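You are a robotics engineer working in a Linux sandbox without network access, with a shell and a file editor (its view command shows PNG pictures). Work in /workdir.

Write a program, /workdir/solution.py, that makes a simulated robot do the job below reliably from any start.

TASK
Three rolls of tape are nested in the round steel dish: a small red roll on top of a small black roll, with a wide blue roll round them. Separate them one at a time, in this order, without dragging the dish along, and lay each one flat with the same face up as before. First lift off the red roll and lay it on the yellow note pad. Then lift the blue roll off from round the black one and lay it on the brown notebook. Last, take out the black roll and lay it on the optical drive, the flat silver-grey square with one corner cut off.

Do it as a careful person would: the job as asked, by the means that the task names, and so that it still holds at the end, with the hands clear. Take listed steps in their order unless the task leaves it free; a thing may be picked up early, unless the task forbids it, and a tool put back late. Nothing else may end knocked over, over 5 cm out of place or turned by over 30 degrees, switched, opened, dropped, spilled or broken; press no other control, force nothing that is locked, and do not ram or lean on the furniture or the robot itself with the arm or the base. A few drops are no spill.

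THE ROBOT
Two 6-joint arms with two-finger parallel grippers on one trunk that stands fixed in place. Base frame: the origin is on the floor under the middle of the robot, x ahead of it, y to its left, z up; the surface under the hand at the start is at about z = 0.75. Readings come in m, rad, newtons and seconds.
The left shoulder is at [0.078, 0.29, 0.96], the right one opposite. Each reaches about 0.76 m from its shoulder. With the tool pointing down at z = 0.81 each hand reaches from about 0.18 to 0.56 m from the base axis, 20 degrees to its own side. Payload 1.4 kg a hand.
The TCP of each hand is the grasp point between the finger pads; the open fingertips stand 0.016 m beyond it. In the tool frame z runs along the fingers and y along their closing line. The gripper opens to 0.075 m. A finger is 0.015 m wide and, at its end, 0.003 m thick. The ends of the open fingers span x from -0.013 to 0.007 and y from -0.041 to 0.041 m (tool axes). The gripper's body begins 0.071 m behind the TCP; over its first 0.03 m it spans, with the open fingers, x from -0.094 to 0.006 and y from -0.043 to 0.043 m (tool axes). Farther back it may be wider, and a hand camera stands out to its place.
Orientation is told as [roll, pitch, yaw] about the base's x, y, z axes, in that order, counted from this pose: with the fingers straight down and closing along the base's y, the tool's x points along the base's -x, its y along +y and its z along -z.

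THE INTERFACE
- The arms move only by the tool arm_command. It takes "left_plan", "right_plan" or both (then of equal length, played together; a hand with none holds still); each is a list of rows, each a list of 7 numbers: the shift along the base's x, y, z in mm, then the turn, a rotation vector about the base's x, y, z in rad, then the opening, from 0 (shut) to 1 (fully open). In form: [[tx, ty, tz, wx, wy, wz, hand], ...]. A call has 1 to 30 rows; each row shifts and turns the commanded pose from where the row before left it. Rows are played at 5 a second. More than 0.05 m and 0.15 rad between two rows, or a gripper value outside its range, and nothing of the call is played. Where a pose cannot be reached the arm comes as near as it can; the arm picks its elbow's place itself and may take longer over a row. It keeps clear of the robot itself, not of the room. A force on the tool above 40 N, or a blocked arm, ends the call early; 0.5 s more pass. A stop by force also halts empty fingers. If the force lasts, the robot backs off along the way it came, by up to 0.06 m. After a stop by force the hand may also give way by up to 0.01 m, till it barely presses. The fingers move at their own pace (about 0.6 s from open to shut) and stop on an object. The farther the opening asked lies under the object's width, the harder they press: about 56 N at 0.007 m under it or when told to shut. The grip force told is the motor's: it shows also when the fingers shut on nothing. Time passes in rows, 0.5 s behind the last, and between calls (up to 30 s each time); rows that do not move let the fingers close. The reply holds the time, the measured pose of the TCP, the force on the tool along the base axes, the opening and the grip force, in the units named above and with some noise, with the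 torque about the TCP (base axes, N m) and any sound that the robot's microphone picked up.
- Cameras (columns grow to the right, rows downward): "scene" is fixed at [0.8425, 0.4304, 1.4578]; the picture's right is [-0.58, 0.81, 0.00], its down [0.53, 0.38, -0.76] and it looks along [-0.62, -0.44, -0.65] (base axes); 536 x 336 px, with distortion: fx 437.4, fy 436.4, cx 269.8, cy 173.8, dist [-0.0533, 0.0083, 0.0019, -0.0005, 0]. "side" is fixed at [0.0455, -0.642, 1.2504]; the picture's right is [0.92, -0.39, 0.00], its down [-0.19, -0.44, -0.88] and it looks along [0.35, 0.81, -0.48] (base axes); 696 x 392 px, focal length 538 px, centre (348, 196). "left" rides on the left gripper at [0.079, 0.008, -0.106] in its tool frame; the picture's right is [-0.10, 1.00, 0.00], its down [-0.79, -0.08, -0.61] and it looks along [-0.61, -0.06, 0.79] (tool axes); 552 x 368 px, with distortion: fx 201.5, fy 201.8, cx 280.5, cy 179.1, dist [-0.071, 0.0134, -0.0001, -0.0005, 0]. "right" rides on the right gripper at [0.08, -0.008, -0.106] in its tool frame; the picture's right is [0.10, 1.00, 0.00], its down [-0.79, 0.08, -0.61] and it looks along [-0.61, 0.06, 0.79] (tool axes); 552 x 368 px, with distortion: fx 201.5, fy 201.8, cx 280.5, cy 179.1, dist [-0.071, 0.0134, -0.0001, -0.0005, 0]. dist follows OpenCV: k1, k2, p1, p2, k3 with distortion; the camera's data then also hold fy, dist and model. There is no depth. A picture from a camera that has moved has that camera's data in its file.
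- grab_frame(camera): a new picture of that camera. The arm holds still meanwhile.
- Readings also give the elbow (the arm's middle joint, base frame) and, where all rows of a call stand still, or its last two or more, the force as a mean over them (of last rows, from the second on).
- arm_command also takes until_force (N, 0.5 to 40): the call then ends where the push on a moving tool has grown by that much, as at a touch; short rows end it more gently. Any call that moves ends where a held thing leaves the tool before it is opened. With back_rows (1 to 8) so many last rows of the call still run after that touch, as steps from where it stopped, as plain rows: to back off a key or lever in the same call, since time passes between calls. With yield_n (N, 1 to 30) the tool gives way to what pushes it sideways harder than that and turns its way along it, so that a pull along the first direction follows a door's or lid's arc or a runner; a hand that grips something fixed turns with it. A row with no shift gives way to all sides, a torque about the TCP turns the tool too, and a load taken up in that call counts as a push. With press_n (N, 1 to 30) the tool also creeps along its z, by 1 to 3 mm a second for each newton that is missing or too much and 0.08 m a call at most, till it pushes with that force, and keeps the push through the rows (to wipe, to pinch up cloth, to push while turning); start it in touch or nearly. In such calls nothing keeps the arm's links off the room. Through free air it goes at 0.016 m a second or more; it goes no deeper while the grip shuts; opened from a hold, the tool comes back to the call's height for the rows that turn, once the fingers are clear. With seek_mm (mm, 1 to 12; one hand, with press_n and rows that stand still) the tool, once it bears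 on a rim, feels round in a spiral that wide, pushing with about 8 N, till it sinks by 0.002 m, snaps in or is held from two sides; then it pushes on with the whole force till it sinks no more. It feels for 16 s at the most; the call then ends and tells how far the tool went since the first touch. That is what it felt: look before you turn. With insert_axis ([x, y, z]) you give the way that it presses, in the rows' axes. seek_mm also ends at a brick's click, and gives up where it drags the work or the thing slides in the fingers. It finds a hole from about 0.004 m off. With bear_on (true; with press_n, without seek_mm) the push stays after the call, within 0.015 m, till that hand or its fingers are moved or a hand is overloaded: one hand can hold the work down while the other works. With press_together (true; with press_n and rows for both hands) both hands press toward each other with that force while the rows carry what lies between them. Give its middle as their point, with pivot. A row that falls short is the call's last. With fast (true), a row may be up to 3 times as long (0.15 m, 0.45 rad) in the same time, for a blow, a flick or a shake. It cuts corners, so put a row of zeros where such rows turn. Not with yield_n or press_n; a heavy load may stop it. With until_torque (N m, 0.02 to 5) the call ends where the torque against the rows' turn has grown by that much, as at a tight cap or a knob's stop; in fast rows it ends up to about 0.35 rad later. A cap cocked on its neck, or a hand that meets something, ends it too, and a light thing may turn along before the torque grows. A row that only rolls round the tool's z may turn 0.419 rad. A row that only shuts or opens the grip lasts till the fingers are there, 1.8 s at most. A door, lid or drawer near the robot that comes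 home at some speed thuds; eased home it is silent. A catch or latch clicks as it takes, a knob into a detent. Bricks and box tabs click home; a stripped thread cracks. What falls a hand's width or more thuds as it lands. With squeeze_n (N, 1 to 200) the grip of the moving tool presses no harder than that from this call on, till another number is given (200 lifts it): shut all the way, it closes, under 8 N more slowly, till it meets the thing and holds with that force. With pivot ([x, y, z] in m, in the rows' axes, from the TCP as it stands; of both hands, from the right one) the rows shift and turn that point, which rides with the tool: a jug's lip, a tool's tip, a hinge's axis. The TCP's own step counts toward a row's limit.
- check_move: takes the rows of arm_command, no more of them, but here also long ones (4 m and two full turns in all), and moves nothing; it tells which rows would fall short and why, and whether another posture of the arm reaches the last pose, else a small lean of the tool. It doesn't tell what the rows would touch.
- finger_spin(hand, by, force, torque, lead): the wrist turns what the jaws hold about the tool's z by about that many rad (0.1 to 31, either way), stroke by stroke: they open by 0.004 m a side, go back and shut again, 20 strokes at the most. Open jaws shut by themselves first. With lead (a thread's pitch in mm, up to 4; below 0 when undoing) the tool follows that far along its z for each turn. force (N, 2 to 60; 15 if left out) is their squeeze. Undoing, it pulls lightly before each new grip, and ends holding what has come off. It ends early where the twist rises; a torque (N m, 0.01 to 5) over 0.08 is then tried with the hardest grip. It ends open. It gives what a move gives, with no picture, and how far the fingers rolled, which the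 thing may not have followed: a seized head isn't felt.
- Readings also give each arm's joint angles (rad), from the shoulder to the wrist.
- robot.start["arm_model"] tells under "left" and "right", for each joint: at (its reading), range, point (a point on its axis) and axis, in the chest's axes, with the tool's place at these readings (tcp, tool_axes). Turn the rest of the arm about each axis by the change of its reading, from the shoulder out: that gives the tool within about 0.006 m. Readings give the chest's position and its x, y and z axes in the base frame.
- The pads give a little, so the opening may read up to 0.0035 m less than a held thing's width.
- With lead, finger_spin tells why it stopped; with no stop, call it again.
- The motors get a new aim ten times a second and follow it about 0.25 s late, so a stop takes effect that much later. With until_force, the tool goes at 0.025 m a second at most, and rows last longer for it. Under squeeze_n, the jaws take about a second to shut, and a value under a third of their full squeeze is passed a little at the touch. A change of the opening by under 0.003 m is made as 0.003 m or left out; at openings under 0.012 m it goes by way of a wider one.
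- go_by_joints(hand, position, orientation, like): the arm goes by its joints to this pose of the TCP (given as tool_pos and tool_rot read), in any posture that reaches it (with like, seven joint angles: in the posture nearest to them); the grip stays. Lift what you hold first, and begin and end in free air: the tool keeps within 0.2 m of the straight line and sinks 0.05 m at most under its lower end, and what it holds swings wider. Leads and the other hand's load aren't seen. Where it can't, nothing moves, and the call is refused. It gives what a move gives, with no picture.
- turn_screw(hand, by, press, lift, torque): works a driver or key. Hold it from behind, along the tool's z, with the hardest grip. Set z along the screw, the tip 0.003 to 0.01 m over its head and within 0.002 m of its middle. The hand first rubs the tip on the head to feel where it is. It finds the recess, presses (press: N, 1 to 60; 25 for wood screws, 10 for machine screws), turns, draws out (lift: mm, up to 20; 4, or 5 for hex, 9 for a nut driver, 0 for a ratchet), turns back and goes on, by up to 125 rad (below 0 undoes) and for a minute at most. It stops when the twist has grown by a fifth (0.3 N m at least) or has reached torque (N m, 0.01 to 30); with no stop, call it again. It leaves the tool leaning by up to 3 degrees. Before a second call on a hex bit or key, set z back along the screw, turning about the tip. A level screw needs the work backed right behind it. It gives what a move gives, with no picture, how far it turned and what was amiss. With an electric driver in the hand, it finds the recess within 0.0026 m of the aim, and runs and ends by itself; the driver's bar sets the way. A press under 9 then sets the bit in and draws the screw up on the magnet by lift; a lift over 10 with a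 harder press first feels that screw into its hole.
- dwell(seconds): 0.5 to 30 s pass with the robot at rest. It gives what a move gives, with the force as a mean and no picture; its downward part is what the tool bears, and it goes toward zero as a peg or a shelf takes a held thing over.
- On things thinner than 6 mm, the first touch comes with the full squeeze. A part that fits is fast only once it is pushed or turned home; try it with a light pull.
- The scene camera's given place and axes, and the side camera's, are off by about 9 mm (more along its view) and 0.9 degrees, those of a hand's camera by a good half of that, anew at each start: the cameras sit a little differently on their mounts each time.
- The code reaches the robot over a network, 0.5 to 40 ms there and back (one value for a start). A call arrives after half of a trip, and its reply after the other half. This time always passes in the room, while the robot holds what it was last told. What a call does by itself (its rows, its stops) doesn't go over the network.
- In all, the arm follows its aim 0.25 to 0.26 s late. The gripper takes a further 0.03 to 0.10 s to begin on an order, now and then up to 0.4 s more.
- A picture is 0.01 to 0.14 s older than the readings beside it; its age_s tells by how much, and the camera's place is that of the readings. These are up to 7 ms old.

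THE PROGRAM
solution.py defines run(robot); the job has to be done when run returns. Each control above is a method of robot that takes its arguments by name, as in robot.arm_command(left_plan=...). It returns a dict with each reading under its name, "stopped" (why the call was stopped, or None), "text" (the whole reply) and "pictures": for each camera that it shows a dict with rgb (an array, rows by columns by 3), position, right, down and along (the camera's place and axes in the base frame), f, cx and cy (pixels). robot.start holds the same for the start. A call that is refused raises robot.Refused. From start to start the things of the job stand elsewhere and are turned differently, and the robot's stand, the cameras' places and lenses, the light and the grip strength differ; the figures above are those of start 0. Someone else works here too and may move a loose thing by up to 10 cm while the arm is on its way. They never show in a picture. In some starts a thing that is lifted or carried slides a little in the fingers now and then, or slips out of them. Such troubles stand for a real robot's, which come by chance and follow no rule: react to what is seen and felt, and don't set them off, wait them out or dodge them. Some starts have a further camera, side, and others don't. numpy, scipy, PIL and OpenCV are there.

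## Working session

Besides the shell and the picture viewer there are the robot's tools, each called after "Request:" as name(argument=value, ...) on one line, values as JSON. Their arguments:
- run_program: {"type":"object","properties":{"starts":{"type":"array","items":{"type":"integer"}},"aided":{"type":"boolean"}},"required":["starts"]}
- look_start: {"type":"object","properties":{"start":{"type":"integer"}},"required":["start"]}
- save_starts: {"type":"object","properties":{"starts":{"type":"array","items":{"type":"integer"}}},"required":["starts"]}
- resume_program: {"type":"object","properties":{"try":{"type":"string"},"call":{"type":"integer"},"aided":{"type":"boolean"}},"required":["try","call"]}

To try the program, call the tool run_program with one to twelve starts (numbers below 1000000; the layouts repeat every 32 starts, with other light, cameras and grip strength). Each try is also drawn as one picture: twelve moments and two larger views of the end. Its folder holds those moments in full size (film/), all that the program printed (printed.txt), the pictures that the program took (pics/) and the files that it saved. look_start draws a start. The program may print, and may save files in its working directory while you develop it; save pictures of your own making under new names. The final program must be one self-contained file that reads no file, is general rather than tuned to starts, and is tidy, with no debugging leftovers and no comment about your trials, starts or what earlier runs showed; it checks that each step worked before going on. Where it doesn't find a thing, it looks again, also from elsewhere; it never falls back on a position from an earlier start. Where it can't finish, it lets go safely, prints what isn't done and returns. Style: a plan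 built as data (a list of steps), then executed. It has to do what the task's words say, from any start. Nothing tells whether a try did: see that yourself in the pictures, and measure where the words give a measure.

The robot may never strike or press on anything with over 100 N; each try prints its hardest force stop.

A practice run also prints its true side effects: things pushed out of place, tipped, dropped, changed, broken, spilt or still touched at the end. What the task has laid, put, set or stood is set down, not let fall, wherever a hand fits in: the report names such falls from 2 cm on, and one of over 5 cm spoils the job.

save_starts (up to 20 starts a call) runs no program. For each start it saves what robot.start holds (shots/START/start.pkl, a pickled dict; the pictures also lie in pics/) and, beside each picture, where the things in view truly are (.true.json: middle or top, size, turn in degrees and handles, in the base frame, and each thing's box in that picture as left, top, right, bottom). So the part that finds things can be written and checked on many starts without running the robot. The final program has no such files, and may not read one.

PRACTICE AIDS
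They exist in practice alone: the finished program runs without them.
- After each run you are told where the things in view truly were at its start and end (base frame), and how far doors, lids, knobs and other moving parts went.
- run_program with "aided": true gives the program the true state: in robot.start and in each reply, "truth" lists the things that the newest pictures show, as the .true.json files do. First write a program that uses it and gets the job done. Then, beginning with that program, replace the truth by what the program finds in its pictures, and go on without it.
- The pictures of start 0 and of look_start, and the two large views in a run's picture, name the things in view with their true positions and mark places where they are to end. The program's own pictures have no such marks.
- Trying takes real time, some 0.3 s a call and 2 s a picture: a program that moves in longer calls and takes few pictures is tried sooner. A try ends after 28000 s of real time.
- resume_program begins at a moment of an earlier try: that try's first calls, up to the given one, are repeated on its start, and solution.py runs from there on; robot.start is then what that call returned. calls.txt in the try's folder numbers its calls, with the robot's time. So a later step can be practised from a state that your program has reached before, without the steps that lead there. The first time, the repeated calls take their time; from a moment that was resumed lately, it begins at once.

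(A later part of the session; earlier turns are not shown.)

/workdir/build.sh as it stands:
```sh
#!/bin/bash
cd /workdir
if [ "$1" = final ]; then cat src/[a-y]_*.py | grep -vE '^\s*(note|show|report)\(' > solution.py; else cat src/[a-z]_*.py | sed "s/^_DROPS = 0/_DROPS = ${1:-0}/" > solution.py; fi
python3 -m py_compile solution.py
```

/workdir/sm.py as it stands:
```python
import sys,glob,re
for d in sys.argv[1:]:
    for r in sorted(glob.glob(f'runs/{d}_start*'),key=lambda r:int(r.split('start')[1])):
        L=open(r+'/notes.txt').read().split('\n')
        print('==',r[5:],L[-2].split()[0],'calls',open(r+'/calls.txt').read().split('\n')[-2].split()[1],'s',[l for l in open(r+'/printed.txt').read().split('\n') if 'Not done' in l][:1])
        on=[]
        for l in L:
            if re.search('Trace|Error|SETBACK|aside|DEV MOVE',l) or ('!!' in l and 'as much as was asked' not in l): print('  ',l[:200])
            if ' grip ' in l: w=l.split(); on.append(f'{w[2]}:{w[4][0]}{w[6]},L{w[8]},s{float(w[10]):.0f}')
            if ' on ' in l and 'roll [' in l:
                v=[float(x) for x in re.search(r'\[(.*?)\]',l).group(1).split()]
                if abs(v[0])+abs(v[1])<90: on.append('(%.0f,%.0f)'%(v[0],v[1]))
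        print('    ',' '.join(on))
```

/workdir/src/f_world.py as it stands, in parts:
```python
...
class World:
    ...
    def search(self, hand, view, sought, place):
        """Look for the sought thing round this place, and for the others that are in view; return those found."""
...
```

Request:
run_program(starts=[19,5,14,21,27,30], aided=true)

```text
start 19: the program ran to its end; ended at 336 s after 263 calls; force stops 0; side effects: none; picture: runs/027_start19/film.png
truly, at the start (base frame, m): insulating tape middle [0.35, -0.121, 0.792], turned -90.0 degrees; sticky notes middle [0.356, -0.43, 0.755], turned 92.0 degrees; masking tape middle [0.35, -0.121, 0.776], turned -90.0 degrees; brown notebook middle [0.55, -0.086, 0.753], turned -97.0 degrees; insulating tape middle [0.35, -0.121, 0.773], turned -90.0 degrees; optical drive middle [0.534, 0.134, 0.756], turned 72.0 degrees; steel parts dish middle [0.35, -0.121, 0.771], turned -90.0 degrees; brown notebook cover middle [0.55, -0.087, 0.758], turned to -0.0 degrees (shut 0.0, open 180.0); green notebook cover middle [0.689, -0.336, 0.757], turned to -0.0 degrees (shut 0.0, open 180.0); green notebook middle [0.689, -0.335, 0.753], turned -94.0 degrees
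truly, at the end (base frame, m): insulating tape middle [0.356, -0.43, 0.769], turned -146.0 degrees; sticky notes middle [0.356, -0.43, 0.755], turned 92.0 degrees; masking tape middle [0.547, -0.087, 0.771], turned -87.0 degrees; brown notebook middle [0.55, -0.086, 0.753], turned -97.0 degrees; insulating tape middle [0.535, 0.136, 0.772], turned -52.0 degrees; optical drive middle [0.534, 0.134, 0.756], turned 72.0 degrees
truly, parts that move: brown notebook cover turns from 0 (shut) to 180 (open) degrees: -0 at the start, -0 to -0 on the way, -0 at the end; green notebook cover turns from 0 (shut) to 180 (open) degrees: -0 at the start, -0 to -0 on the way, -0 at the end
Setback in 'lay the blue roll on the brown notebook': the right arm stopped: stopped in row 6 (right hand): the held thing left the tool; the commanded pose is now the measured one

start 5: the program ran to its end; ended at 326 s after 255 calls; force stops 0; side effects: none; picture: runs/027_start5/film.png
truly, at the start (base frame, m): insulating tape middle [0.35, -0.131, 0.792], turned -90.0 degrees; sticky notes middle [0.47, -0.397, 0.755], turned 6.0 degrees; masking tape middle [0.35, -0.131, 0.776], turned -90.0 degrees; brown notebook middle [0.537, -0.112, 0.753], turned 160.0 degrees; insulating tape middle [0.35, -0.131, 0.773], turned -90.0 degrees; optical drive middle [0.538, 0.1, 0.756], turned 50.0 degrees; steel parts dish middle [0.35, -0.131, 0.771], turned -90.0 degrees; brown notebook cover middle [0.537, -0.112, 0.758], turned to -0.0 degrees (shut 0.0, open 180.0); green notebook cover middle [0.689, -0.336, 0.757], turned to -0.0 degrees (shut 0.0, open 180.0); green notebook middle [0.689, -0.335, 0.753], turned -94.0 degrees
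truly, at the end (base frame, m): insulating tape middle [0.472, -0.399, 0.769], turned -134.0 degrees; sticky notes middle [0.47, -0.397, 0.755], turned 6.0 degrees; masking tape middle [0.538, -0.114, 0.771], turned -97.0 degrees; brown notebook middle [0.537, -0.112, 0.753], turned 160.0 degrees; insulating tape middle [0.54, 0.102, 0.772], turned -64.0 degrees; optical drive middle [0.538, 0.1, 0.756], turned 50.0 degrees
truly, parts that move: brown notebook cover turns from 0 (shut) to 180 (open) degrees: -0 at the start, -0 to -0 on the way, -0 at the end; green notebook cover turns from 0 (shut) to 180 (open) degrees: -0 at the start, -0 to -0 on the way, -0 at the end
Setback in 'lay the black roll on the optical drive': the black roll is not where it was

start 14: the program ran to its end; ended at 332 s after 252 calls; force stops 0; side effects: none; picture: runs/027_start14/film.png
truly, at the start (base frame, m): insulating tape middle [0.4, -0.082, 0.792], turned -90.0 degrees; sticky notes middle [0.45, -0.226, 0.755], turned -49.0 degrees; masking tape middle [0.4, -0.082, 0.776], turned -90.0 degrees; brown notebook middle [0.595, -0.112, 0.753], turned 89.0 degrees; insulating tape middle [0.4, -0.082, 0.773], turned -90.0 degrees; optical drive middle [0.561, 0.086, 0.756], turned -4.0 degrees; steel parts dish middle [0.4, -0.082, 0.771], turned -90.0 degrees; brown notebook cover middle [0.595, -0.112, 0.758], turned to -0.0 degrees (shut 0.0, open 180.0)
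truly, at the end (base frame, m): insulating tape middle [0.451, -0.224, 0.769], turned -111.0 degrees; sticky notes middle [0.45, -0.226, 0.755], turned -49.0 degrees; masking tape middle [0.596, -0.111, 0.771], turned -93.0 degrees; brown notebook middle [0.595, -0.112, 0.753], turned 89.0 degrees; insulating tape middle [0.565, 0.087, 0.772], turned -66.0 degrees; optical drive middle [0.561, 0.086, 0.756], turned -4.0 degrees
truly, parts that move: brown notebook cover turns from 0 (shut) to 180 (open) degrees: -0 at the start, -0 to -0 on the way, -0 at the end; green notebook cover turns from 0 (shut) to 180 (open) degrees: -0 at the start, -0 to -0 on the way, -0 at the end; laptop lid turns from 0 (shut) to 130 (open) degrees: -0 at the start, -0 to -0 on the way, -0 at the end; battery lock slider slides from 0 (shut) to 6 (open) mm: 0 at the start, 0 to 0 on the way, 0 at the end

start 21: the program ran to its end; ended at 343 s after 261 calls; force stops 0; side effects: none; picture: runs/027_start21/film.png
truly, at the start (base frame, m): insulating tape middle [0.45, 0.182, 0.792], turned -90.0 degrees; sticky notes middle [0.444, -0.057, 0.755], turned -178.0 degrees; masking tape middle [0.45, 0.182, 0.776], turned -90.0 degrees; brown notebook middle [0.611, 0.241, 0.753], turned -173.0 degrees; insulating tape middle [0.45, 0.182, 0.773], turned -90.0 degrees; optical drive middle [0.455, 0.481, 0.756], turned 17.0 degrees; steel parts dish middle [0.45, 0.182, 0.771], turned -90.0 degrees; brown notebook cover middle [0.611, 0.241, 0.758], turned to -0.0 degrees (shut 0.0, open 180.0)
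truly, at the end (base frame, m): insulating tape middle [0.445, -0.058, 0.769], turned -118.0 degrees; sticky notes middle [0.444, -0.057, 0.755], turned -178.0 degrees; masking tape middle [0.613, 0.24, 0.771], turned -52.0 degrees; brown notebook middle [0.611, 0.241, 0.753], turned -173.0 degrees; insulating tape middle [0.455, 0.481, 0.772], turned -49.0 degrees; optical drive middle [0.455, 0.481, 0.756], turned 17.0 degrees
truly, parts that move: brown notebook cover turns from 0 (shut) to 180 (open) degrees: -0 at the start, -0 to -0 on the way, -0 at the end; green notebook cover turns from 0 (shut) to 180 (open) degrees: -0 at the start, -0 to -0 on the way, -0 at the end; laptop lid turns from 0 (shut) to 130 (open) degrees: -0 at the start, -0 to -0 on the way, -0 at the end; memory clip on the battery side slides from 0 (shut) to 4 (open) mm: 0 at the start, 0 to 0 on the way, 0 at the end; battery lock slider slides from 0 (shut) to 6 (open) mm: 0 at the start, 0 to 0 on the way, 0 at the end
Setback in 'lay the red roll on the yellow note pad': the red roll is not where it was

start 27: the program ran to its end; ended at 326 s after 256 calls; force stops 0; side effects: none; picture: runs/027_start27/film.png
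truly, at the start (base frame, m): insulating tape middle [0.35, -0.15, 0.792], turned -90.0 degrees; sticky notes middle [0.369, -0.291, 0.755], turned -26.0 degrees; masking tape middle [0.35, -0.15, 0.776], turned -90.0 degrees; brown notebook middle [0.539, -0.035, 0.753], turned -178.0 degrees; insulating tape middle [0.35, -0.15, 0.773], turned -90.0 degrees; optical drive middle [0.365, 0.038, 0.756], turned 1.0 degrees; steel parts dish middle [0.35, -0.15, 0.771], turned -90.0 degrees; brown notebook cover middle [0.538, -0.035, 0.758], turned to -0.0 degrees (shut 0.0, open 180.0)
truly, at the end (base frame, m): insulating tape middle [0.368, -0.29, 0.769], turned -117.0 degrees; sticky notes middle [0.369, -0.291, 0.755], turned -26.0 degrees; masking tape middle [0.539, -0.034, 0.771], turned -73.0 degrees; brown notebook middle [0.539, -0.035, 0.753], turned -178.0 degrees; insulating tape middle [0.365, 0.039, 0.772], turned -63.0 degrees; optical drive middle [0.365, 0.038, 0.756], turned 1.0 degrees
truly, parts that move: brown notebook cover turns from 0 (shut) to 180 (open) degrees: -0 at the start, -0 to -0 on the way, -0 at the end; green notebook cover turns from 0 (shut) to 180 (open) degrees: -0 at the start, -0 to -0 on the way, -0 at the end

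start 30: the program ran to its end; ended at 352 s after 270 calls; force stops 0; side effects: none; picture: runs/027_start30/film.png
truly, at the start (base frame, m): insulating tape middle [0.45, -0.175, 0.792], turned -90.0 degrees; sticky notes middle [0.475, -0.428, 0.755], turned -103.0 degrees; masking tape middle [0.45, -0.175, 0.776], turned -90.0 degrees; brown notebook middle [0.625, -0.144, 0.753], turned 110.0 degrees; insulating tape middle [0.45, -0.175, 0.773], turned -90.0 degrees; optical drive middle [0.503, 0.081, 0.756], turned -139.0 degrees; steel parts dish middle [0.45, -0.175, 0.771], turned -90.0 degrees; brown notebook cover middle [0.625, -0.144, 0.758], turned to -0.0 degrees (shut 0.0, open 180.0)
truly, at the end (base frame, m): insulating tape middle [0.476, -0.429, 0.769], turned -122.0 degrees; sticky notes middle [0.475, -0.428, 0.755], turned -103.0 degrees; masking tape middle [0.625, -0.144, 0.771], turned -86.0 degrees; brown notebook middle [0.625, -0.144, 0.753], turned 110.0 degrees; insulating tape middle [0.505, 0.083, 0.772], turned -63.0 degrees; optical drive middle [0.503, 0.081, 0.756], turned -139.0 degrees
truly, parts that move: brown notebook cover turns from 0 (shut) to 180 (open) degrees: -0 at the start, -0 to -0 on the way, -0 at the end; green notebook cover turns from 0 (shut) to 180 (open) degrees: -0 at the start, -0 to -0 on the way, -0 at the end
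Setback in 'lay the blue roll on the brown notebook': the right arm stopped: stopped in row 8 (right hand): the held thing left the tool; the commanded pose is now the measured one
```

```bash
cd /workdir && python3 sm.py 027; cat > t_err.py <<'E'
import sys,glob,re,numpy as np
for d in sys.argv[1:]:
    for r in sorted(glob.glob(f'runs/{d}_start*')):
        L=open(r+'/notes.txt').read().split('\n')
        for a,b in zip(L,L[1:]):
            m=re.search(r'err \[(.*?)\]',b)
            if m and np.hypot(*np.array(m[1].split(),float)[:2])>22: print(r[5:],a[:60],b[:80])
E
python3 t_err.py 027 026
```

```text
== 027_start5 253 calls 325.6 s []
   34 DEV MOVE aside yellow note pad
   34 aside [0.41, -0.29, 0.769]
   104 DEV MOVE aside brown notebook
   104 aside [0.35, 0.07, 0.775]
   188 DEV MOVE aside optical drive
   188 aside [0.41, 0.01, 0.769]
   207 SETBACK the black roll is not where it was
     red:r0,L15,s0 red:r0,L15,s0 (-1,-2) blue:r-1,L15,s0 blue:r-1,L15,s0 (-2,1) black:l0,L20,s0 black:l0,L15,s0 black:l0,L15,s0 black:l0,L15,s0 (3,0) (-2,2) (-3,-1)
== 027_start14 250 calls 332.3 s []
   33 DEV MOVE aside yellow note pad
   33 aside [0.5, -0.32, 0.769]
   108 DEV MOVE aside brown notebook
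   108 aside [0.5, -0.35, 0.775]
   193 DEV MOVE aside optical drive
   193 aside [0.47, 0.22, 0.769]
     red:r0,L15,s0 red:r0,L15,s0 (1,2) blue:r1,L20,s0 blue:r1,L25,s0 (1,-1) black:l0,L25,s0 black:l0,L30,s0 black:l0,L25,s0 (6,0) (2,-1) (-2,1)
== 027_start19 261 calls 336.4 s []
   32 DEV MOVE aside yellow note pad
   32 aside [0.35, -0.32, 0.769]
   121    !! 145.6 ['stopped in row 6 (right hand): the held thing left the tool; the commanded pose is now the measured one']
   121 SETBACK the right arm stopped: stopped in row 6 (right hand): the held thing left the tool; the commanded pose is now the measured one
   202 DEV MOVE aside optical drive
   202 aside [0.38, 0.16, 0.769]
     red:r0,L15,s0 red:r0,L15,s0 (-3,0) blue:r-1,L15,s0 blue:r1,L15,s0 (1,-2) black:l0,L15,s0 black:l0,L15,s0 black:l0,L15,s0 (2,1) (2,-2) (-4,0)
== 027_start21 258 calls 343.3 s []
   34 DEV MOVE aside yellow note pad
   34 aside [0.5, 0.04, 0.769]
   58 SETBACK the red roll is not where it was
   119 DEV MOVE aside brown notebook
   119 aside [0.56, 0.04, 0.775]
   202 DEV MOVE aside optical drive
   202 aside [0.5, 0.34, 0.769]
     red:l0,L20,s0 red:l0,L20,s0 red:l0,L35,s0 (-2,0) blue:l1,L25,s0 blue:l1,L30,s0 (-4,3) black:l0,L15,s0 black:l0,L15,s0 (1,-1) (-3,2) (1,0)
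== 027_start27 254 calls 326.3 s []
   30 DEV MOVE aside yellow note pad
   30 aside [0.47, -0.38, 0.769]
   113 DEV MOVE aside brown notebook
   113 aside [0.47, -0.41, 0.775]
   195 DEV MOVE aside optical drive
   195 aside [0.47, -0.23, 0.769]
     red:r0,L15,s0 red:r0,L15,s0 (-4,1) blue:r-1,L20,s0 blue:r1,L20,s0 (-1,-1) black:r0,L15,s0 black:r0,L15,s0 (-1,-1) (-1,-1) (-3,0)
== 027_start30 268 calls 352.4 s []
   29 DEV MOVE aside yellow note pad
   29 aside [0.5, -0.32, 0.769]
   106 DEV MOVE aside brown notebook
   106 aside [0.56, -0.32, 0.775]
   146    !! 184.2 ['stopped in row 8 (right hand): the held thing left the tool; the commanded pose is now the measured one']
   146 SETBACK the right arm stopped: stopped in row 8 (right hand): the held thing left the tool; the commanded pose is now the measured one
   215 DEV MOVE aside optical drive
   215 aside [0.56, -0.29, 0.769]
     red:r0,L15,s0 red:r0,L15,s0 (-1,2) blue:r-1,L30,s0 blue:r-1,L30,s0 blue:r-1,L30,s0 (0,-0) black:r0,L30,s0 black:r0,L30,s0 (-1,-1) (-0,-1) (-1,-0)
027_start5 173   see blue roll [0.51 0.77 0.88] 173     at [0.528, -0.138, 0.783] tilt 0 err [-10.1 -23.9  -0.5] l lift -9.1 ske
027_start5 173   see brown notebook [0.46 0.92 0.89] 173     at [0.526, -0.136, 0.758] tilt 0 err [-10.7 -23.5   1. ] l lift -8.6 ske
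027_start5 173   see optical drive [0.58 0.92 0.99] 173     at [0.539, 0.076, 0.763] tilt 0 err [  0.6 -23.5   0.5] l lift -7.8 skew
026_start19 289   see brown notebook [0.49 0.7  0.59] 289     at [0.426, -0.083, 0.758] tilt 0 err [-123.9    2.8    1. ] l lift -6.9 
026_start2 141   see optical drive [0.72 0.66 0.84] 141     at [0.531, 0.146, 0.763] tilt 0 err [-3.  23.6  0.5] r lift -4.5 skew [0
```

```bash
cd /workdir && ./build.sh 7
```

```text
(no output)
```

Request:
run_program(starts=[40,43,47,50,54,57,61,63], aided=true)

```text
start 40: the program ran to its end; ended at 344 s after 244 calls; force stops 0; side effects: none; picture: runs/028_start40/film.png
truly, at the start (base frame, m): insulating tape middle [0.47, -0.04, 0.792], turned -90.0 degrees; sticky notes middle [0.407, -0.195, 0.755], turned 91.0 degrees; masking tape middle [0.47, -0.04, 0.776], turned -90.0 degrees; brown notebook middle [0.64, -0.04, 0.753], turned 0.0 degrees; insulating tape middle [0.47, -0.04, 0.773], turned -90.0 degrees; optical drive middle [0.481, 0.262, 0.756], turned -154.0 degrees; steel parts dish middle [0.47, -0.04, 0.771], turned -90.0 degrees; brown notebook cover middle [0.64, -0.04, 0.758], turned to -0.0 degrees (shut 0.0, open 180.0)
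truly, at the end (base frame, m): insulating tape middle [0.41, -0.199, 0.769], turned -108.0 degrees; sticky notes middle [0.407, -0.195, 0.755], turned 91.0 degrees; masking tape middle [0.64, -0.041, 0.771], turned -98.0 degrees; brown notebook middle [0.64, -0.04, 0.753], turned 0.0 degrees; insulating tape middle [0.484, 0.26, 0.772], turned -21.0 degrees; optical drive middle [0.481, 0.262, 0.756], turned -154.0 degrees
truly, parts that move: brown notebook cover turns from 0 (shut) to 180 (open) degrees: -0 at the start, -0 to -0 on the way, -0 at the end; green notebook cover turns from 0 (shut) to 180 (open) degrees: -0 at the start, -0 to -0 on the way, -0 at the end; battery lock slider slides from 0 (shut) to 6 (open) mm: 0 at the start, 0 to 0 on the way, 0 at the end; laptop lid turns from 0 (shut) to 130 (open) degrees: -0 at the start, -0 to -0 on the way, -0 at the end
Setback in 'lay the red roll on the yellow note pad': dev drop
Setback in 'lay the blue roll on the brown notebook': dev drop
Setback in 'lay the black roll on the optical drive': dev drop

start 43: the program ran to its end; ended at 259 s after 181 calls; force stops 0; side effects: none; picture: runs/028_start43/film.png
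truly, at the start (base frame, m): insulating tape middle [0.4, -0.04, 0.792], turned -90.0 degrees; sticky notes middle [0.398, -0.305, 0.755], turned 18.0 degrees; masking tape middle [0.4, -0.04, 0.776], turned -90.0 degrees; brown notebook middle [0.585, -0.011, 0.753], turned 125.0 degrees; insulating tape middle [0.4, -0.04, 0.773], turned -90.0 degrees; optical drive middle [0.384, 0.24, 0.756], turned -79.0 degrees; steel parts dish middle [0.4, -0.04, 0.771], turned -90.0 degrees; brown notebook cover middle [0.585, -0.011, 0.758], turned to -0.0 degrees (shut 0.0, open 180.0)
truly, at the end (base frame, m): insulating tape middle [0.399, -0.304, 0.769], turned -135.0 degrees; sticky notes middle [0.398, -0.305, 0.755], turned 19.0 degrees; masking tape middle [0.591, -0.008, 0.771], turned -75.0 degrees; brown notebook middle [0.585, -0.011, 0.753], turned 125.0 degrees; insulating tape middle [0.389, 0.238, 0.772], turned -55.0 degrees; optical drive middle [0.384, 0.24, 0.756], turned -79.0 degrees
truly, parts that move: brown notebook cover turns from 0 (shut) to 180 (open) degrees: -0 at the start, -0 to -0 on the way, -0 at the end; green notebook cover turns from 0 (shut) to 180 (open) degrees: -0 at the start, -0 to -0 on the way, -0 at the end; laptop lid turns from 0 (shut) to 130 (open) degrees: -0 at the start, -0 to -0 on the way, -0 at the end; battery lock slider slides from 0 (shut) to 6 (open) mm: 0 at the start, 0 to 0 on the way, 0 at the end
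Setback in 'lay the red roll on the yellow note pad': dev drop
Setback in 'lay the blue roll on the brown notebook': dev drop
Setback in 'lay the black roll on the optical drive': dev drop

start 47: the program ran to its end; ended at 315 s after 220 calls; force stops 0; side effects: none; picture: runs/028_start47/film.png
truly, at the start (base frame, m): insulating tape middle [0.4, -0.006, 0.792], turned -90.0 degrees; sticky notes middle [0.521, -0.221, 0.755], turned 97.0 degrees; masking tape middle [0.4, -0.006, 0.776], turned -90.0 degrees; brown notebook middle [0.581, -0.047, 0.753], turned -129.0 degrees; insulating tape middle [0.4, -0.006, 0.773], turned -90.0 degrees; optical drive middle [0.439, 0.218, 0.756], turned -95.0 degrees; steel parts dish middle [0.4, -0.006, 0.771], turned -90.0 degrees; brown notebook cover middle [0.581, -0.048, 0.758], turned to -0.0 degrees (shut 0.0, open 180.0)
truly, at the end (base frame, m): insulating tape middle [0.522, -0.222, 0.769], turned -128.0 degrees; sticky notes middle [0.521, -0.221, 0.755], turned 97.0 degrees; masking tape middle [0.584, -0.045, 0.771], turned -90.0 degrees; brown notebook middle [0.581, -0.047, 0.753], turned -129.0 degrees; insulating tape middle [0.441, 0.218, 0.772], turned 17.0 degrees; optical drive middle [0.439, 0.218, 0.756], turned -95.0 degrees
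truly, parts that move: brown notebook cover turns from 0 (shut) to 180 (open) degrees: -0 at the start, -0 to -0 on the way, -0 at the end; green notebook cover turns from 0 (shut) to 180 (open) degrees: -0 at the start, -0 to -0 on the way, -0 at the end; laptop lid turns from 0 (shut) to 130 (open) degrees: -0 at the start, -0 to -0 on the way, -0 at the end
Setback in 'lay the red roll on the yellow note pad': dev drop
Setback in 'lay the blue roll on the brown notebook': dev drop
Setback in 'lay the blue roll on the brown notebook': the right arm stopped: stopped in row 2 (right hand): the held thing left the tool; the commanded pose is now the measured one
Setback in 'lay the black roll on the optical drive': dev drop

start 50: the program ran to its end; ended at 1101 s after 582 calls; force stops 0; side effects: insulating tape tipped; picture: runs/028_start50/film.png
truly, at the start (base frame, m): insulating tape middle [0.45, -0.163, 0.792], turned -90.0 degrees; sticky notes middle [0.535, -0.358, 0.755], turned 136.0 degrees; masking tape middle [0.45, -0.163, 0.776], turned -90.0 degrees; brown notebook middle [0.64, -0.058, 0.753], turned 113.0 degrees; insulating tape middle [0.45, -0.163, 0.773], turned -90.0 degrees; optical drive middle [0.452, 0.02, 0.756], turned -163.0 degrees; steel parts dish middle [0.45, -0.163, 0.771], turned -90.0 degrees; brown notebook cover middle [0.64, -0.058, 0.758], turned to -0.0 degrees (shut 0.0, open 180.0)
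truly, at the end (base frame, m): insulating tape middle [0.541, -0.356, 0.769], turned -113.0 degrees; sticky notes middle [0.535, -0.358, 0.755], turned 136.0 degrees; masking tape middle [0.625, -0.064, 0.771], turned -48.0 degrees; brown notebook middle [0.64, -0.058, 0.753], turned 113.0 degrees; insulating tape middle [0.528, -0.08, 0.78], turned -1.0 degrees; optical drive middle [0.463, 0.049, 0.756], turned -159.0 degrees
truly, parts that move: brown notebook cover turns from 0 (shut) to 180 (open) degrees: -0 at the start, -0 to -0 on the way, -0 at the end; green notebook cover turns from 0 (shut) to 180 (open) degrees: -0 at the start, -0 to -0 on the way, -0 at the end; laptop lid turns from 0 (shut) to 130 (open) degrees: -0 at the start, -0 to -0 on the way, -0 at the end; battery lock slider slides from 0 (shut) to 6 (open) mm: 0 at the start, 0 to 0 on the way, 0 at the end; memory clip on the disk side slides from 0 (shut) to 4 (open) mm: 0 at the start, 0 to 0 on the way, 0 at the end
Setback in 'lay the red roll on the yellow note pad': dev drop
Setback in 'lay the blue roll on the brown notebook': dev drop
Setback in 'lay the blue roll on the brown notebook': the blue roll is not where it was
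Setback in 'lay the black roll on the optical drive': dev drop
Setback in 'lay the black roll on the optical drive': the black roll is nowhere to be seen
Setback in 'lay the black roll on the optical drive': the black roll is not where it was
Setback in 'lay the black roll on the optical drive': the fingers do not line up with the black roll
Setback in 'lay the black roll on the optical drive': the black roll is not where it was
Setback in 'lay the black roll on the optical drive': the black roll is nowhere to be seen
Setback in 'lay the black roll on the optical drive': the black roll is nowhere to be seen
Setback in 'lay the black roll on the optical drive': the black roll is nowhere to be seen
Setback in 'lay the black roll on the optical drive': the black roll is nowhere to be seen
Setback in 'lay the black roll on the optical drive': the black roll is nowhere to be seen
Not done: lay the black roll on the optical drive
Not done: see that the blue roll still lies on the notebook
Not done: see that the red roll still lies on the note pad

start 54: the program ran to its end; ended at 308 s after 227 calls; force stops 0; side effects: none; picture: runs/028_start54/film.png
truly, at the start (base frame, m): insulating tape middle [0.4, 0.089, 0.792], turned -90.0 degrees; sticky notes middle [0.514, -0.183, 0.755], turned -155.0 degrees; masking tape middle [0.4, 0.089, 0.776], turned -90.0 degrees; brown notebook middle [0.576, -0.022, 0.753], turned -169.0 degrees; insulating tape middle [0.4, 0.089, 0.773], turned -90.0 degrees; optical drive middle [0.504, 0.272, 0.756], turned -136.0 degrees; steel parts dish middle [0.4, 0.089, 0.771], turned -90.0 degrees; brown notebook cover middle [0.576, -0.022, 0.758], turned to -0.0 degrees (shut 0.0, open 180.0)
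truly, at the end (base frame, m): insulating tape middle [0.516, -0.185, 0.769], turned -85.0 degrees; sticky notes middle [0.514, -0.183, 0.755], turned -155.0 degrees; masking tape middle [0.577, -0.019, 0.771], turned -95.0 degrees; brown notebook middle [0.576, -0.022, 0.753], turned -169.0 degrees; insulating tape middle [0.504, 0.275, 0.772], turned -59.0 degrees; optical drive middle [0.504, 0.272, 0.756], turned -136.0 degrees
truly, parts that move: brown notebook cover turns from 0 (shut) to 180 (open) degrees: -0 at the start, -0 to -0 on the way, -0 at the end; green notebook cover turns from 0 (shut) to 180 (open) degrees: -0 at the start, -0 to -0 on the way, -0 at the end; laptop lid turns from 0 (shut) to 130 (open) degrees: -0 at the start, -0 to -0 on the way, -0 at the end; battery lock slider slides from 0 (shut) to 6 (open) mm: 0 at the start, 0 to 0 on the way, 0 at the end; memory clip on the battery side slides from 0 (shut) to 4 (open) mm: 0 at the start, 0 to 0 on the way, 0 at the end
Setback in 'lay the red roll on the yellow note pad': dev drop
Setback in 'lay the blue roll on the brown notebook': dev drop
Setback in 'lay the black roll on the optical drive': dev drop

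start 57: the program ran to its end; ended at 306 s after 243 calls; force stops 0; side effects: none; picture: runs/028_start57/film.png
truly, at the start (base frame, m): insulating tape middle [0.4, -0.23, 0.792], turned -90.0 degrees; sticky notes middle [0.5, -0.428, 0.755], turned 143.0 degrees; masking tape middle [0.4, -0.23, 0.776], turned -90.0 degrees; brown notebook middle [0.554, -0.236, 0.753], turned 166.0 degrees; insulating tape middle [0.4, -0.23, 0.773], turned -90.0 degrees; optical drive middle [0.479, 0.091, 0.756], turned -166.0 degrees; steel parts dish middle [0.4, -0.23, 0.771], turned -90.0 degrees; brown notebook cover middle [0.554, -0.236, 0.758], turned to -0.0 degrees (shut 0.0, open 180.0)
truly, at the end (base frame, m): insulating tape middle [0.505, -0.426, 0.769], turned -134.0 degrees; sticky notes middle [0.5, -0.428, 0.755], turned 143.0 degrees; masking tape middle [0.556, -0.234, 0.771], turned -107.0 degrees; brown notebook middle [0.554, -0.236, 0.753], turned 166.0 degrees; insulating tape middle [0.481, 0.093, 0.772], turned -4.0 degrees; optical drive middle [0.479, 0.091, 0.756], turned -166.0 degrees
truly, parts that move: brown notebook cover turns from 0 (shut) to 180 (open) degrees: -0 at the start, -0 to -0 on the way, -0 at the end; green notebook cover turns from 0 (shut) to 180 (open) degrees: -0 at the start, -0 to -0 on the way, -0 at the end
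Setback in 'lay the red roll on the yellow note pad': dev drop
Setback in 'lay the blue roll on the brown notebook': dev drop
Setback in 'lay the blue roll on the brown notebook': the right arm stopped: stopped in row 9 (right hand): the held thing left the tool; the commanded pose is now the measured one
Setback in 'lay the blue roll on the brown notebook': the right arm stopped: stopped in row 5 (right hand): the held thing left the tool; the commanded pose is now the measured one
Setback in 'lay the black roll on the optical drive': dev drop

start 61: the program ran to its end; ended at 385 s after 273 calls; force stops 0; side effects: none; picture: runs/028_start61/film.png
truly, at the start (base frame, m): insulating tape middle [0.45, 0.118, 0.792], turned -90.0 degrees; sticky notes middle [0.595, -0.108, 0.755], turned 94.0 degrees; masking tape middle [0.45, 0.118, 0.776], turned -90.0 degrees; brown notebook middle [0.634, 0.103, 0.753], turned 76.0 degrees; insulating tape middle [0.45, 0.118, 0.773], turned -90.0 degrees; optical drive middle [0.429, 0.384, 0.756], turned -152.0 degrees; steel parts dish middle [0.45, 0.118, 0.771], turned -90.0 degrees; brown notebook cover middle [0.634, 0.103, 0.758], turned to -0.0 degrees (shut 0.0, open 180.0)
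truly, at the end (base frame, m): insulating tape middle [0.596, -0.109, 0.769], turned -102.0 degrees; sticky notes middle [0.595, -0.108, 0.755], turned 94.0 degrees; masking tape middle [0.635, 0.101, 0.771], turned -112.0 degrees; brown notebook middle [0.634, 0.103, 0.753], turned 76.0 degrees; insulating tape middle [0.429, 0.386, 0.772], turned -54.0 degrees; optical drive middle [0.429, 0.384, 0.756], turned -152.0 degrees
truly, parts that move: brown notebook cover turns from 0 (shut) to 180 (open) degrees: -0 at the start, -0 to -0 on the way, -0 at the end; green notebook cover turns from 0 (shut) to 180 (open) degrees: -0 at the start, -0 to -0 on the way, -0 at the end; battery lock slider slides from 0 (shut) to 6 (open) mm: 0 at the start, 0 to 0 on the way, 0 at the end; laptop lid turns from 0 (shut) to 130 (open) degrees: -0 at the start, -0 to -0 on the way, -0 at the end
Setback in 'lay the red roll on the yellow note pad': dev drop
Setback in 'lay the red roll on the yellow note pad': the red roll is not where it was
Setback in 'lay the blue roll on the brown notebook': dev drop
Setback in 'lay the blue roll on the brown notebook': the blue roll is not where it was
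Setback in 'lay the blue roll on the brown notebook': the blue roll is not where it was
Setback in 'lay the black roll on the optical drive': dev drop

start 63: the program ran to its end; ended at 269 s after 202 calls; force stops 0; side effects: none; picture: runs/028_start63/film.png
truly, at the start (base frame, m): insulating tape middle [0.35, -0.126, 0.792], turned -90.0 degrees; sticky notes middle [0.523, -0.264, 0.755], turned 102.0 degrees; masking tape middle [0.35, -0.126, 0.776], turned -90.0 degrees; brown notebook middle [0.527, -0.111, 0.753], turned 67.0 degrees; insulating tape middle [0.35, -0.126, 0.773], turned -90.0 degrees; optical drive middle [0.443, 0.067, 0.756], turned 84.0 degrees; steel parts dish middle [0.35, -0.126, 0.771], turned -90.0 degrees; brown notebook cover middle [0.527, -0.111, 0.758], turned to -0.0 degrees (shut 0.0, open 180.0); usb charger middle [0.704, -0.138, 0.764], turned 124.0 degrees
truly, at the end (base frame, m): insulating tape middle [0.525, -0.263, 0.769], turned -128.0 degrees; sticky notes middle [0.523, -0.264, 0.755], turned 102.0 degrees; masking tape middle [0.53, -0.108, 0.771], turned -3.0 degrees; brown notebook middle [0.527, -0.111, 0.753], turned 67.0 degrees; insulating tape middle [0.447, 0.07, 0.772], turned -83.0 degrees; optical drive middle [0.444, 0.068, 0.756], turned 83.0 degrees
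truly, parts that move: brown notebook cover turns from 0 (shut) to 180 (open) degrees: -0 at the start, -0 to -0 on the way, -0 at the end; green notebook cover turns from 0 (shut) to 180 (open) degrees: -0 at the start, -0 to -0 on the way, -0 at the end
Setback in 'lay the red roll on the yellow note pad': dev drop
Setback in 'lay the blue roll on the brown notebook': dev drop
Setback in 'lay the black roll on the optical drive': dev drop
```

```bash
cd /workdir && python3 sm.py 028 | grep -v 'dev drop'; python3 t_err.py 028
```

```text
== 028_start40 242 calls 344.1 s []
     red:r0,L15,s0 red:r0,L15,s0 (-3,0) blue:r1,L40,s0 blue:r-1,L45,s0 (1,-1) black:l0,L20,s0 black:l0,L15,s-30 (-1,1) (1,-1) (-4,-2)
== 028_start43 179 calls 259.0 s []
     red:r0,L15,s0 red:r0,L15,s0 (1,1) blue:r-1,L30,s0 (-1,-7) black:l0,L15,s0 black:l0,L15,s0 (3,2) (-2,-7) (1,0)
== 028_start47 218 calls 315.5 s []
   99    !! 125.7 ['stopped in row 2 (right hand): the held thing left the tool; the commanded pose is now the measured one']
   99 SETBACK the right arm stopped: stopped in row 2 (right hand): the held thing left the tool; the commanded pose is now the measured one
     red:r0,L15,s0 red:r0,L15,s0 (0,-1) blue:r-1,L25,s0 blue:l1,L40,s0 (-4,3) black:l0,L15,s0 black:l0,L15,s-75 (-0,-1) (-4,2) (-0,-2)
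== 028_start50 580 calls 1100.7 s ['Not done: lay the black roll on the optical drive']
   99 SETBACK the blue roll is not where it was
   220 SETBACK the black roll is nowhere to be seen
   234    !! 383.9 ["left hand out of reach, approached as far as the arm can: row 7 (row 7: the arm can't take that pose from this posture; short by 0.003 m and 0.035 rad)"]
   235    !! 384.8 ['left hand out of reach, approached as far as the arm can: row 2 (row 2: joint 4 at its end (1 is at the shoulder); short by 0.004 m and 0.035 rad)']
   236 SETBACK the black roll is not where it was
   242    !! 400.6 ['left hand out of reach, approached as far as the arm can: row 11 (row 11: joint 4 at its end (1 is at the shoulder); short by 0.003 m and 0.035 rad)']
   243    !! 401.6 ['left hand out of reach, approached as far as the arm can: row 2 (row 2: joint 4 at its end (1 is at the shoulder); short by 0.004 m and 0.035 rad)']
   245    !! 402.6 ['left hand out of reach, approached as far as the arm can: row 2 (row 2: joint 4 at its end (1 is at the shoulder); short by 0.003 m and 0.035 rad)']
   246    !! 403.5 ['left hand out of reach, approached as far as the arm can: row 2 (row 2: joint 4 at its end (1 is at the shoulder); short by 0.004 m and 0.035 rad)']
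   247    !! 404.5 ['left hand out of reach, approached as far as the arm can: row 2 (row 2: joint 4 at its end (1 is at the shoulder); short by 0.004 m and 0.035 rad)']
   248    !! 405.4 ['left hand out of reach, approached as far as the arm can: row 2 (row 2: joint 4 at its end (1 is at the shoulder); short by 0.004 m and 0.035 rad)']
   250    !! 406.4 ['left hand out of reach, approached as far as the arm can: row 2 (row 2: joint 4 at its end (1 is at the shoulder); short by 0.004 m and 0.035 rad)']
   251    !! 407.4 ['left hand out of reach, approached as far as the arm can: row 2 (row 2: joint 4 at its end (1 is at the shoulder); short by 0.004 m and 0.035 rad)']
   252    !! 408.3 ['left hand out of reach, approached as far as the arm can: row 2 (row 2: joint 4 at its end (1 is at the shoulder); short by 0.004 m and 0.035 rad)']
   253    !! 409.2 ['left hand out of reach, approached as far as the arm can: row 2 (row 2: joint 4 at its end (1 is at the shoulder); short by 0.004 m and 0.035 rad)']
   255    !! 410.2 ['left hand out of reach, approached as far as the arm can: row 2 (row 2: joint 4 at its end (1 is at the shoulder); short by 0.003 m and 0.035 rad)']
   256    !! 411.2 ['left hand out of reach, approached as far as the arm can: row 2 (row 2: joint 4 at its end (1 is at the shoulder); short by 0.004 m and 0.035 rad)']
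   257    !! 412.1 ['left hand out of reach, approached as far as the arm can: row 2 (row 2: joint 4 at its end (1 is at the shoulder); short by 0.004 m and 0.035 rad)']
   258    !! 413.1 ['left hand out of reach, approached as far as the arm can: row 2 (row 2: joint 4 at its end (1 is at the shoulder); short by 0.004 m and 0.035 rad)']
   260    !! 414.1 ['left hand out of reach, approached as far as the arm can: row 2 (row 2: joint 4 at its end (1 is at the shoulder); short by 0.003 m and 0.035 rad)']
   261    !! 415 ['left hand out of reach, approached as far as the arm can: row 2 (row 2: joint 4 at its end (1 is at the shoulder); short by 0.004 m and 0.035 rad)']
   262    !! 416 ['left hand out of reach, approached as far as the arm can: row 2 (row 2: joint 4 at its end (1 is at the shoulder); short by 0.004 m and 0.035 rad)']
   263    !! 416.9 ['left hand out of reach, approached as far as the arm can: row 2 (row 2: joint 4 at its end (1 is at the shoulder); short by 0.004 m and 0.035 rad)']
   265    !! 417.9 ['left hand out of reach, approached as far as the arm can: row 2 (row 2: joint 4 at its end (1 is at the shoulder); short by 0.003 m and 0.035 rad)']
   266    !! 418.9 ['left hand out of reach, approached as far as the arm can: row 2 (row 2: joint 4 at its end (1 is at the shoulder); short by 0.003 m and 0.035 rad)']
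   267    !! 419.8 ['left hand out of reach, approached as far as the arm can: row 2 (row 2: joint 4 at its end (1 is at the shoulder); short by 0.003 m and 0.035 rad)']
   268    !! 421 ['left hand out of reach, approached as far as the arm can: row 3 (row 3: joint 4 at its end (1 is at the shoulder); short by 0.005 m and 0.035 rad)']
   270    !! 422.2 ['left hand out of reach, approached as far as the arm can: row 3 (row 3: joint 4 at its end (1 is at the shoulder); short by 0.005 m and 0.035 rad)']
   271    !! 423.4 ['left hand out of reach, approached as far as the arm can: row 3 (row 3: joint 4 at its end (1 is at the shoulder); short by 0.005 m and 0.035 rad)']
   272    !! 424.5 ['left hand out of reach, approached as far as the arm can: row 3 (row 3: joint 4 at its end (1 is at the shoulder); short by 0.005 m and 0.035 rad)']
   273    !! 425.7 ['left hand out of reach, approached as far as the arm can: row 3 (row 3: joint 4 at its end (1 is at the shoulder); short by 0.005 m and 0.035 rad)']
   274 SETBACK the fingers do not line up with the black roll
   289    !! 452.1 ['left hand out of reach, approached as far as the arm can: row 11 (row 11: joint 4 at its end (1 is at the shoulder); short by 0.002 m and 0.052 rad)']
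   290    !! 454.8 ['left hand out of reach, approached as far as the arm can: row 9 (row 9: joint 4 at its end (1 is at the shoulder); short by 0.003 m and 0.052 rad)']
   292    !! 455.8 ['left hand out of reach, approached as far as the arm can: row 2 (row 2: joint 4 at its end (1 is at the shoulder); short by 0.003 m and 0.035 rad)']
   293    !! 456.8 ['left hand out of reach, approached as far as the arm can: row 2 (row 2: joint 4 at its end (1 is at the shoulder); short by 0.004 m and 0.035 rad)']
   294    !! 457.7 ['left hand out of reach, approached as far as the arm can: row 2 (row 2: joint 4 at its end (1 is at the shoulder); short by 0.003 m and 0.035 rad)']
   295    !! 458.7 ['left hand out of reach, approached as far as the arm can: row 2 (row 2: joint 4 at its end (1 is at the shoulder); short by 0.003 m and 0.035 rad)']
   297    !! 459.7 ['left hand out of reach, approached as far as the arm can: row 2 (row 2: joint 4 at its end (1 is at the shoulder); short by 0.004 m and 0.035 rad)']
   298    !! 460.6 ['left hand out of reach, approached as far as the arm can: row 2 (row 2: joint 4 at its end (1 is at the shoulder); short by 0.003 m and 0.035 rad)']
   299    !! 461.6 ['left hand out of reach, approached as far as the arm can: row 2 (row 2: joint 4 at its end (1 is at the shoulder); short by 0.004 m and 0.035 rad)']
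   300    !! 462.5 ['left hand out of reach, approached as far as the arm can: row 2 (row 2: joint 4 at its end (1 is at the shoulder); short by 0.004 m and 0.035 rad)']
   302    !! 463.5 ['left hand out of reach, approached as far as the arm can: row 2 (row 2: joint 4 at its end (1 is at the shoulder); short by 0.004 m and 0.035 rad)']
   303    !! 465.7 ['left hand out of reach, approached as far as the arm can: row 8 (row 8: joint 4 at its end (1 is at the shoulder); short by 0.003 m and 0.035 rad)']
   304    !! 466.6 ['left hand out of reach, approached as far as the arm can: row 2 (row 2: joint 4 at its end (1 is at the shoulder); short by 0.003 m and 0.035 rad)']
   305    !! 467.5 ['left hand out of reach, approached as far as the arm can: row 2 (row 2: joint 4 at its end (1 is at the shoulder); short by 0.003 m and 0.035 rad)']
   307    !! 468.5 ['left hand out of reach, approached as far as the arm can: row 2 (row 2: joint 4 at its end (1 is at the shoulder); short by 0.004 m and 0.035 rad)']
   308    !! 469.5 ['left hand out of reach, approached as far as the arm can: row 2 (row 2: joint 4 at its end (1 is at the shoulder); short by 0.004 m and 0.035 rad)']
   309    !! 470.5 ['left hand out of reach, approached as far as the arm can: row 2 (row 2: joint 4 at its end (1 is at the shoulder); short by 0.004 m and 0.035 rad)']
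   310    !! 471.5 ['left hand out of reach, approached as far as the arm can: row 2 (row 2: joint 4 at its end (1 is at the shoulder); short by 0.003 m and 0.035 rad)']
   316 SETBACK the black roll is not where it was
   375 SETBACK the black roll is nowhere to be seen
   430 SETBACK the black roll is nowhere to be seen
   488 SETBACK the black roll is nowhere to be seen
   534 SETBACK the black roll is nowhere to be seen
   580 SETBACK the black roll is nowhere to be seen
     red:r0,L15,s0 red:r0,L15,s0 (3,-2) blue:r1,L40,s0 blue:r-1,L40,s0 blue:r1,L40,s0 (0,15) black:r0,L15,s0 black:l-1,L15,s30 black:l-1,L15,s30 black:l-1,L15,s30
== 028_start54 225 calls 307.8 s []
     red:r0,L15,s0 red:r0,L15,s0 (-0,-3) blue:r-1,L25,s0 blue:r1,L25,s0 (-2,-3) black:l0,L15,s0 black:l0,L15,s0 (-3,-5) (-2,-3) (-0,-4)
== 028_start57 241 calls 305.6 s []
   110    !! 133.1 ['stopped in row 9 (right hand): the held thing left the tool; the commanded pose is now the measured one']
   110 SETBACK the right arm stopped: stopped in row 9 (right hand): the held thing left the tool; the commanded pose is now the measured one
   135    !! 165 ['stopped in row 5 (right hand): the held thing left the tool; the commanded pose is now the measured one']
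   135 SETBACK the right arm stopped: stopped in row 5 (right hand): the held thing left the tool; the commanded pose is now the measured one
     red:r0,L15,s0 red:r0,L15,s15 (4,-1) blue:r-1,L15,s0 blue:r-1,L15,s0 blue:r1,L15,s-45 blue:r1,L15,s0 (-1,-2) black:r0,L30,s0 black:r0,L30,s-45 (-1,1) (-1,-3) (4,-1)
== 028_start61 270 calls 384.7 s []
   45 SETBACK the red roll is not where it was
   129 SETBACK the blue roll is not where it was
   146 SETBACK the blue roll is not where it was
     red:r0,L30,s0 red:r0,L35,s45 red:r0,L30,s0 (1,-1) blue:l-1,L35,s0 blue:l1,L30,s0 blue:l1,L45,s0 blue:l1,L45,s0 blue:l1,L40,s15 (-2,-2) black:l0,L15,s0 black:l0,L15,s0 (-0,-3) (-2,-2) (-3,0)
== 028_start63 200 calls 269.1 s []
     red:r0,L15,s0 red:r0,L15,s0 (1,0) blue:r-1,L15,s0 blue:r1,L15,s0 (5,-1) black:r0,L20,s0 black:r0,L20,s0 (2,-3) (5,-2) (1,1)
```

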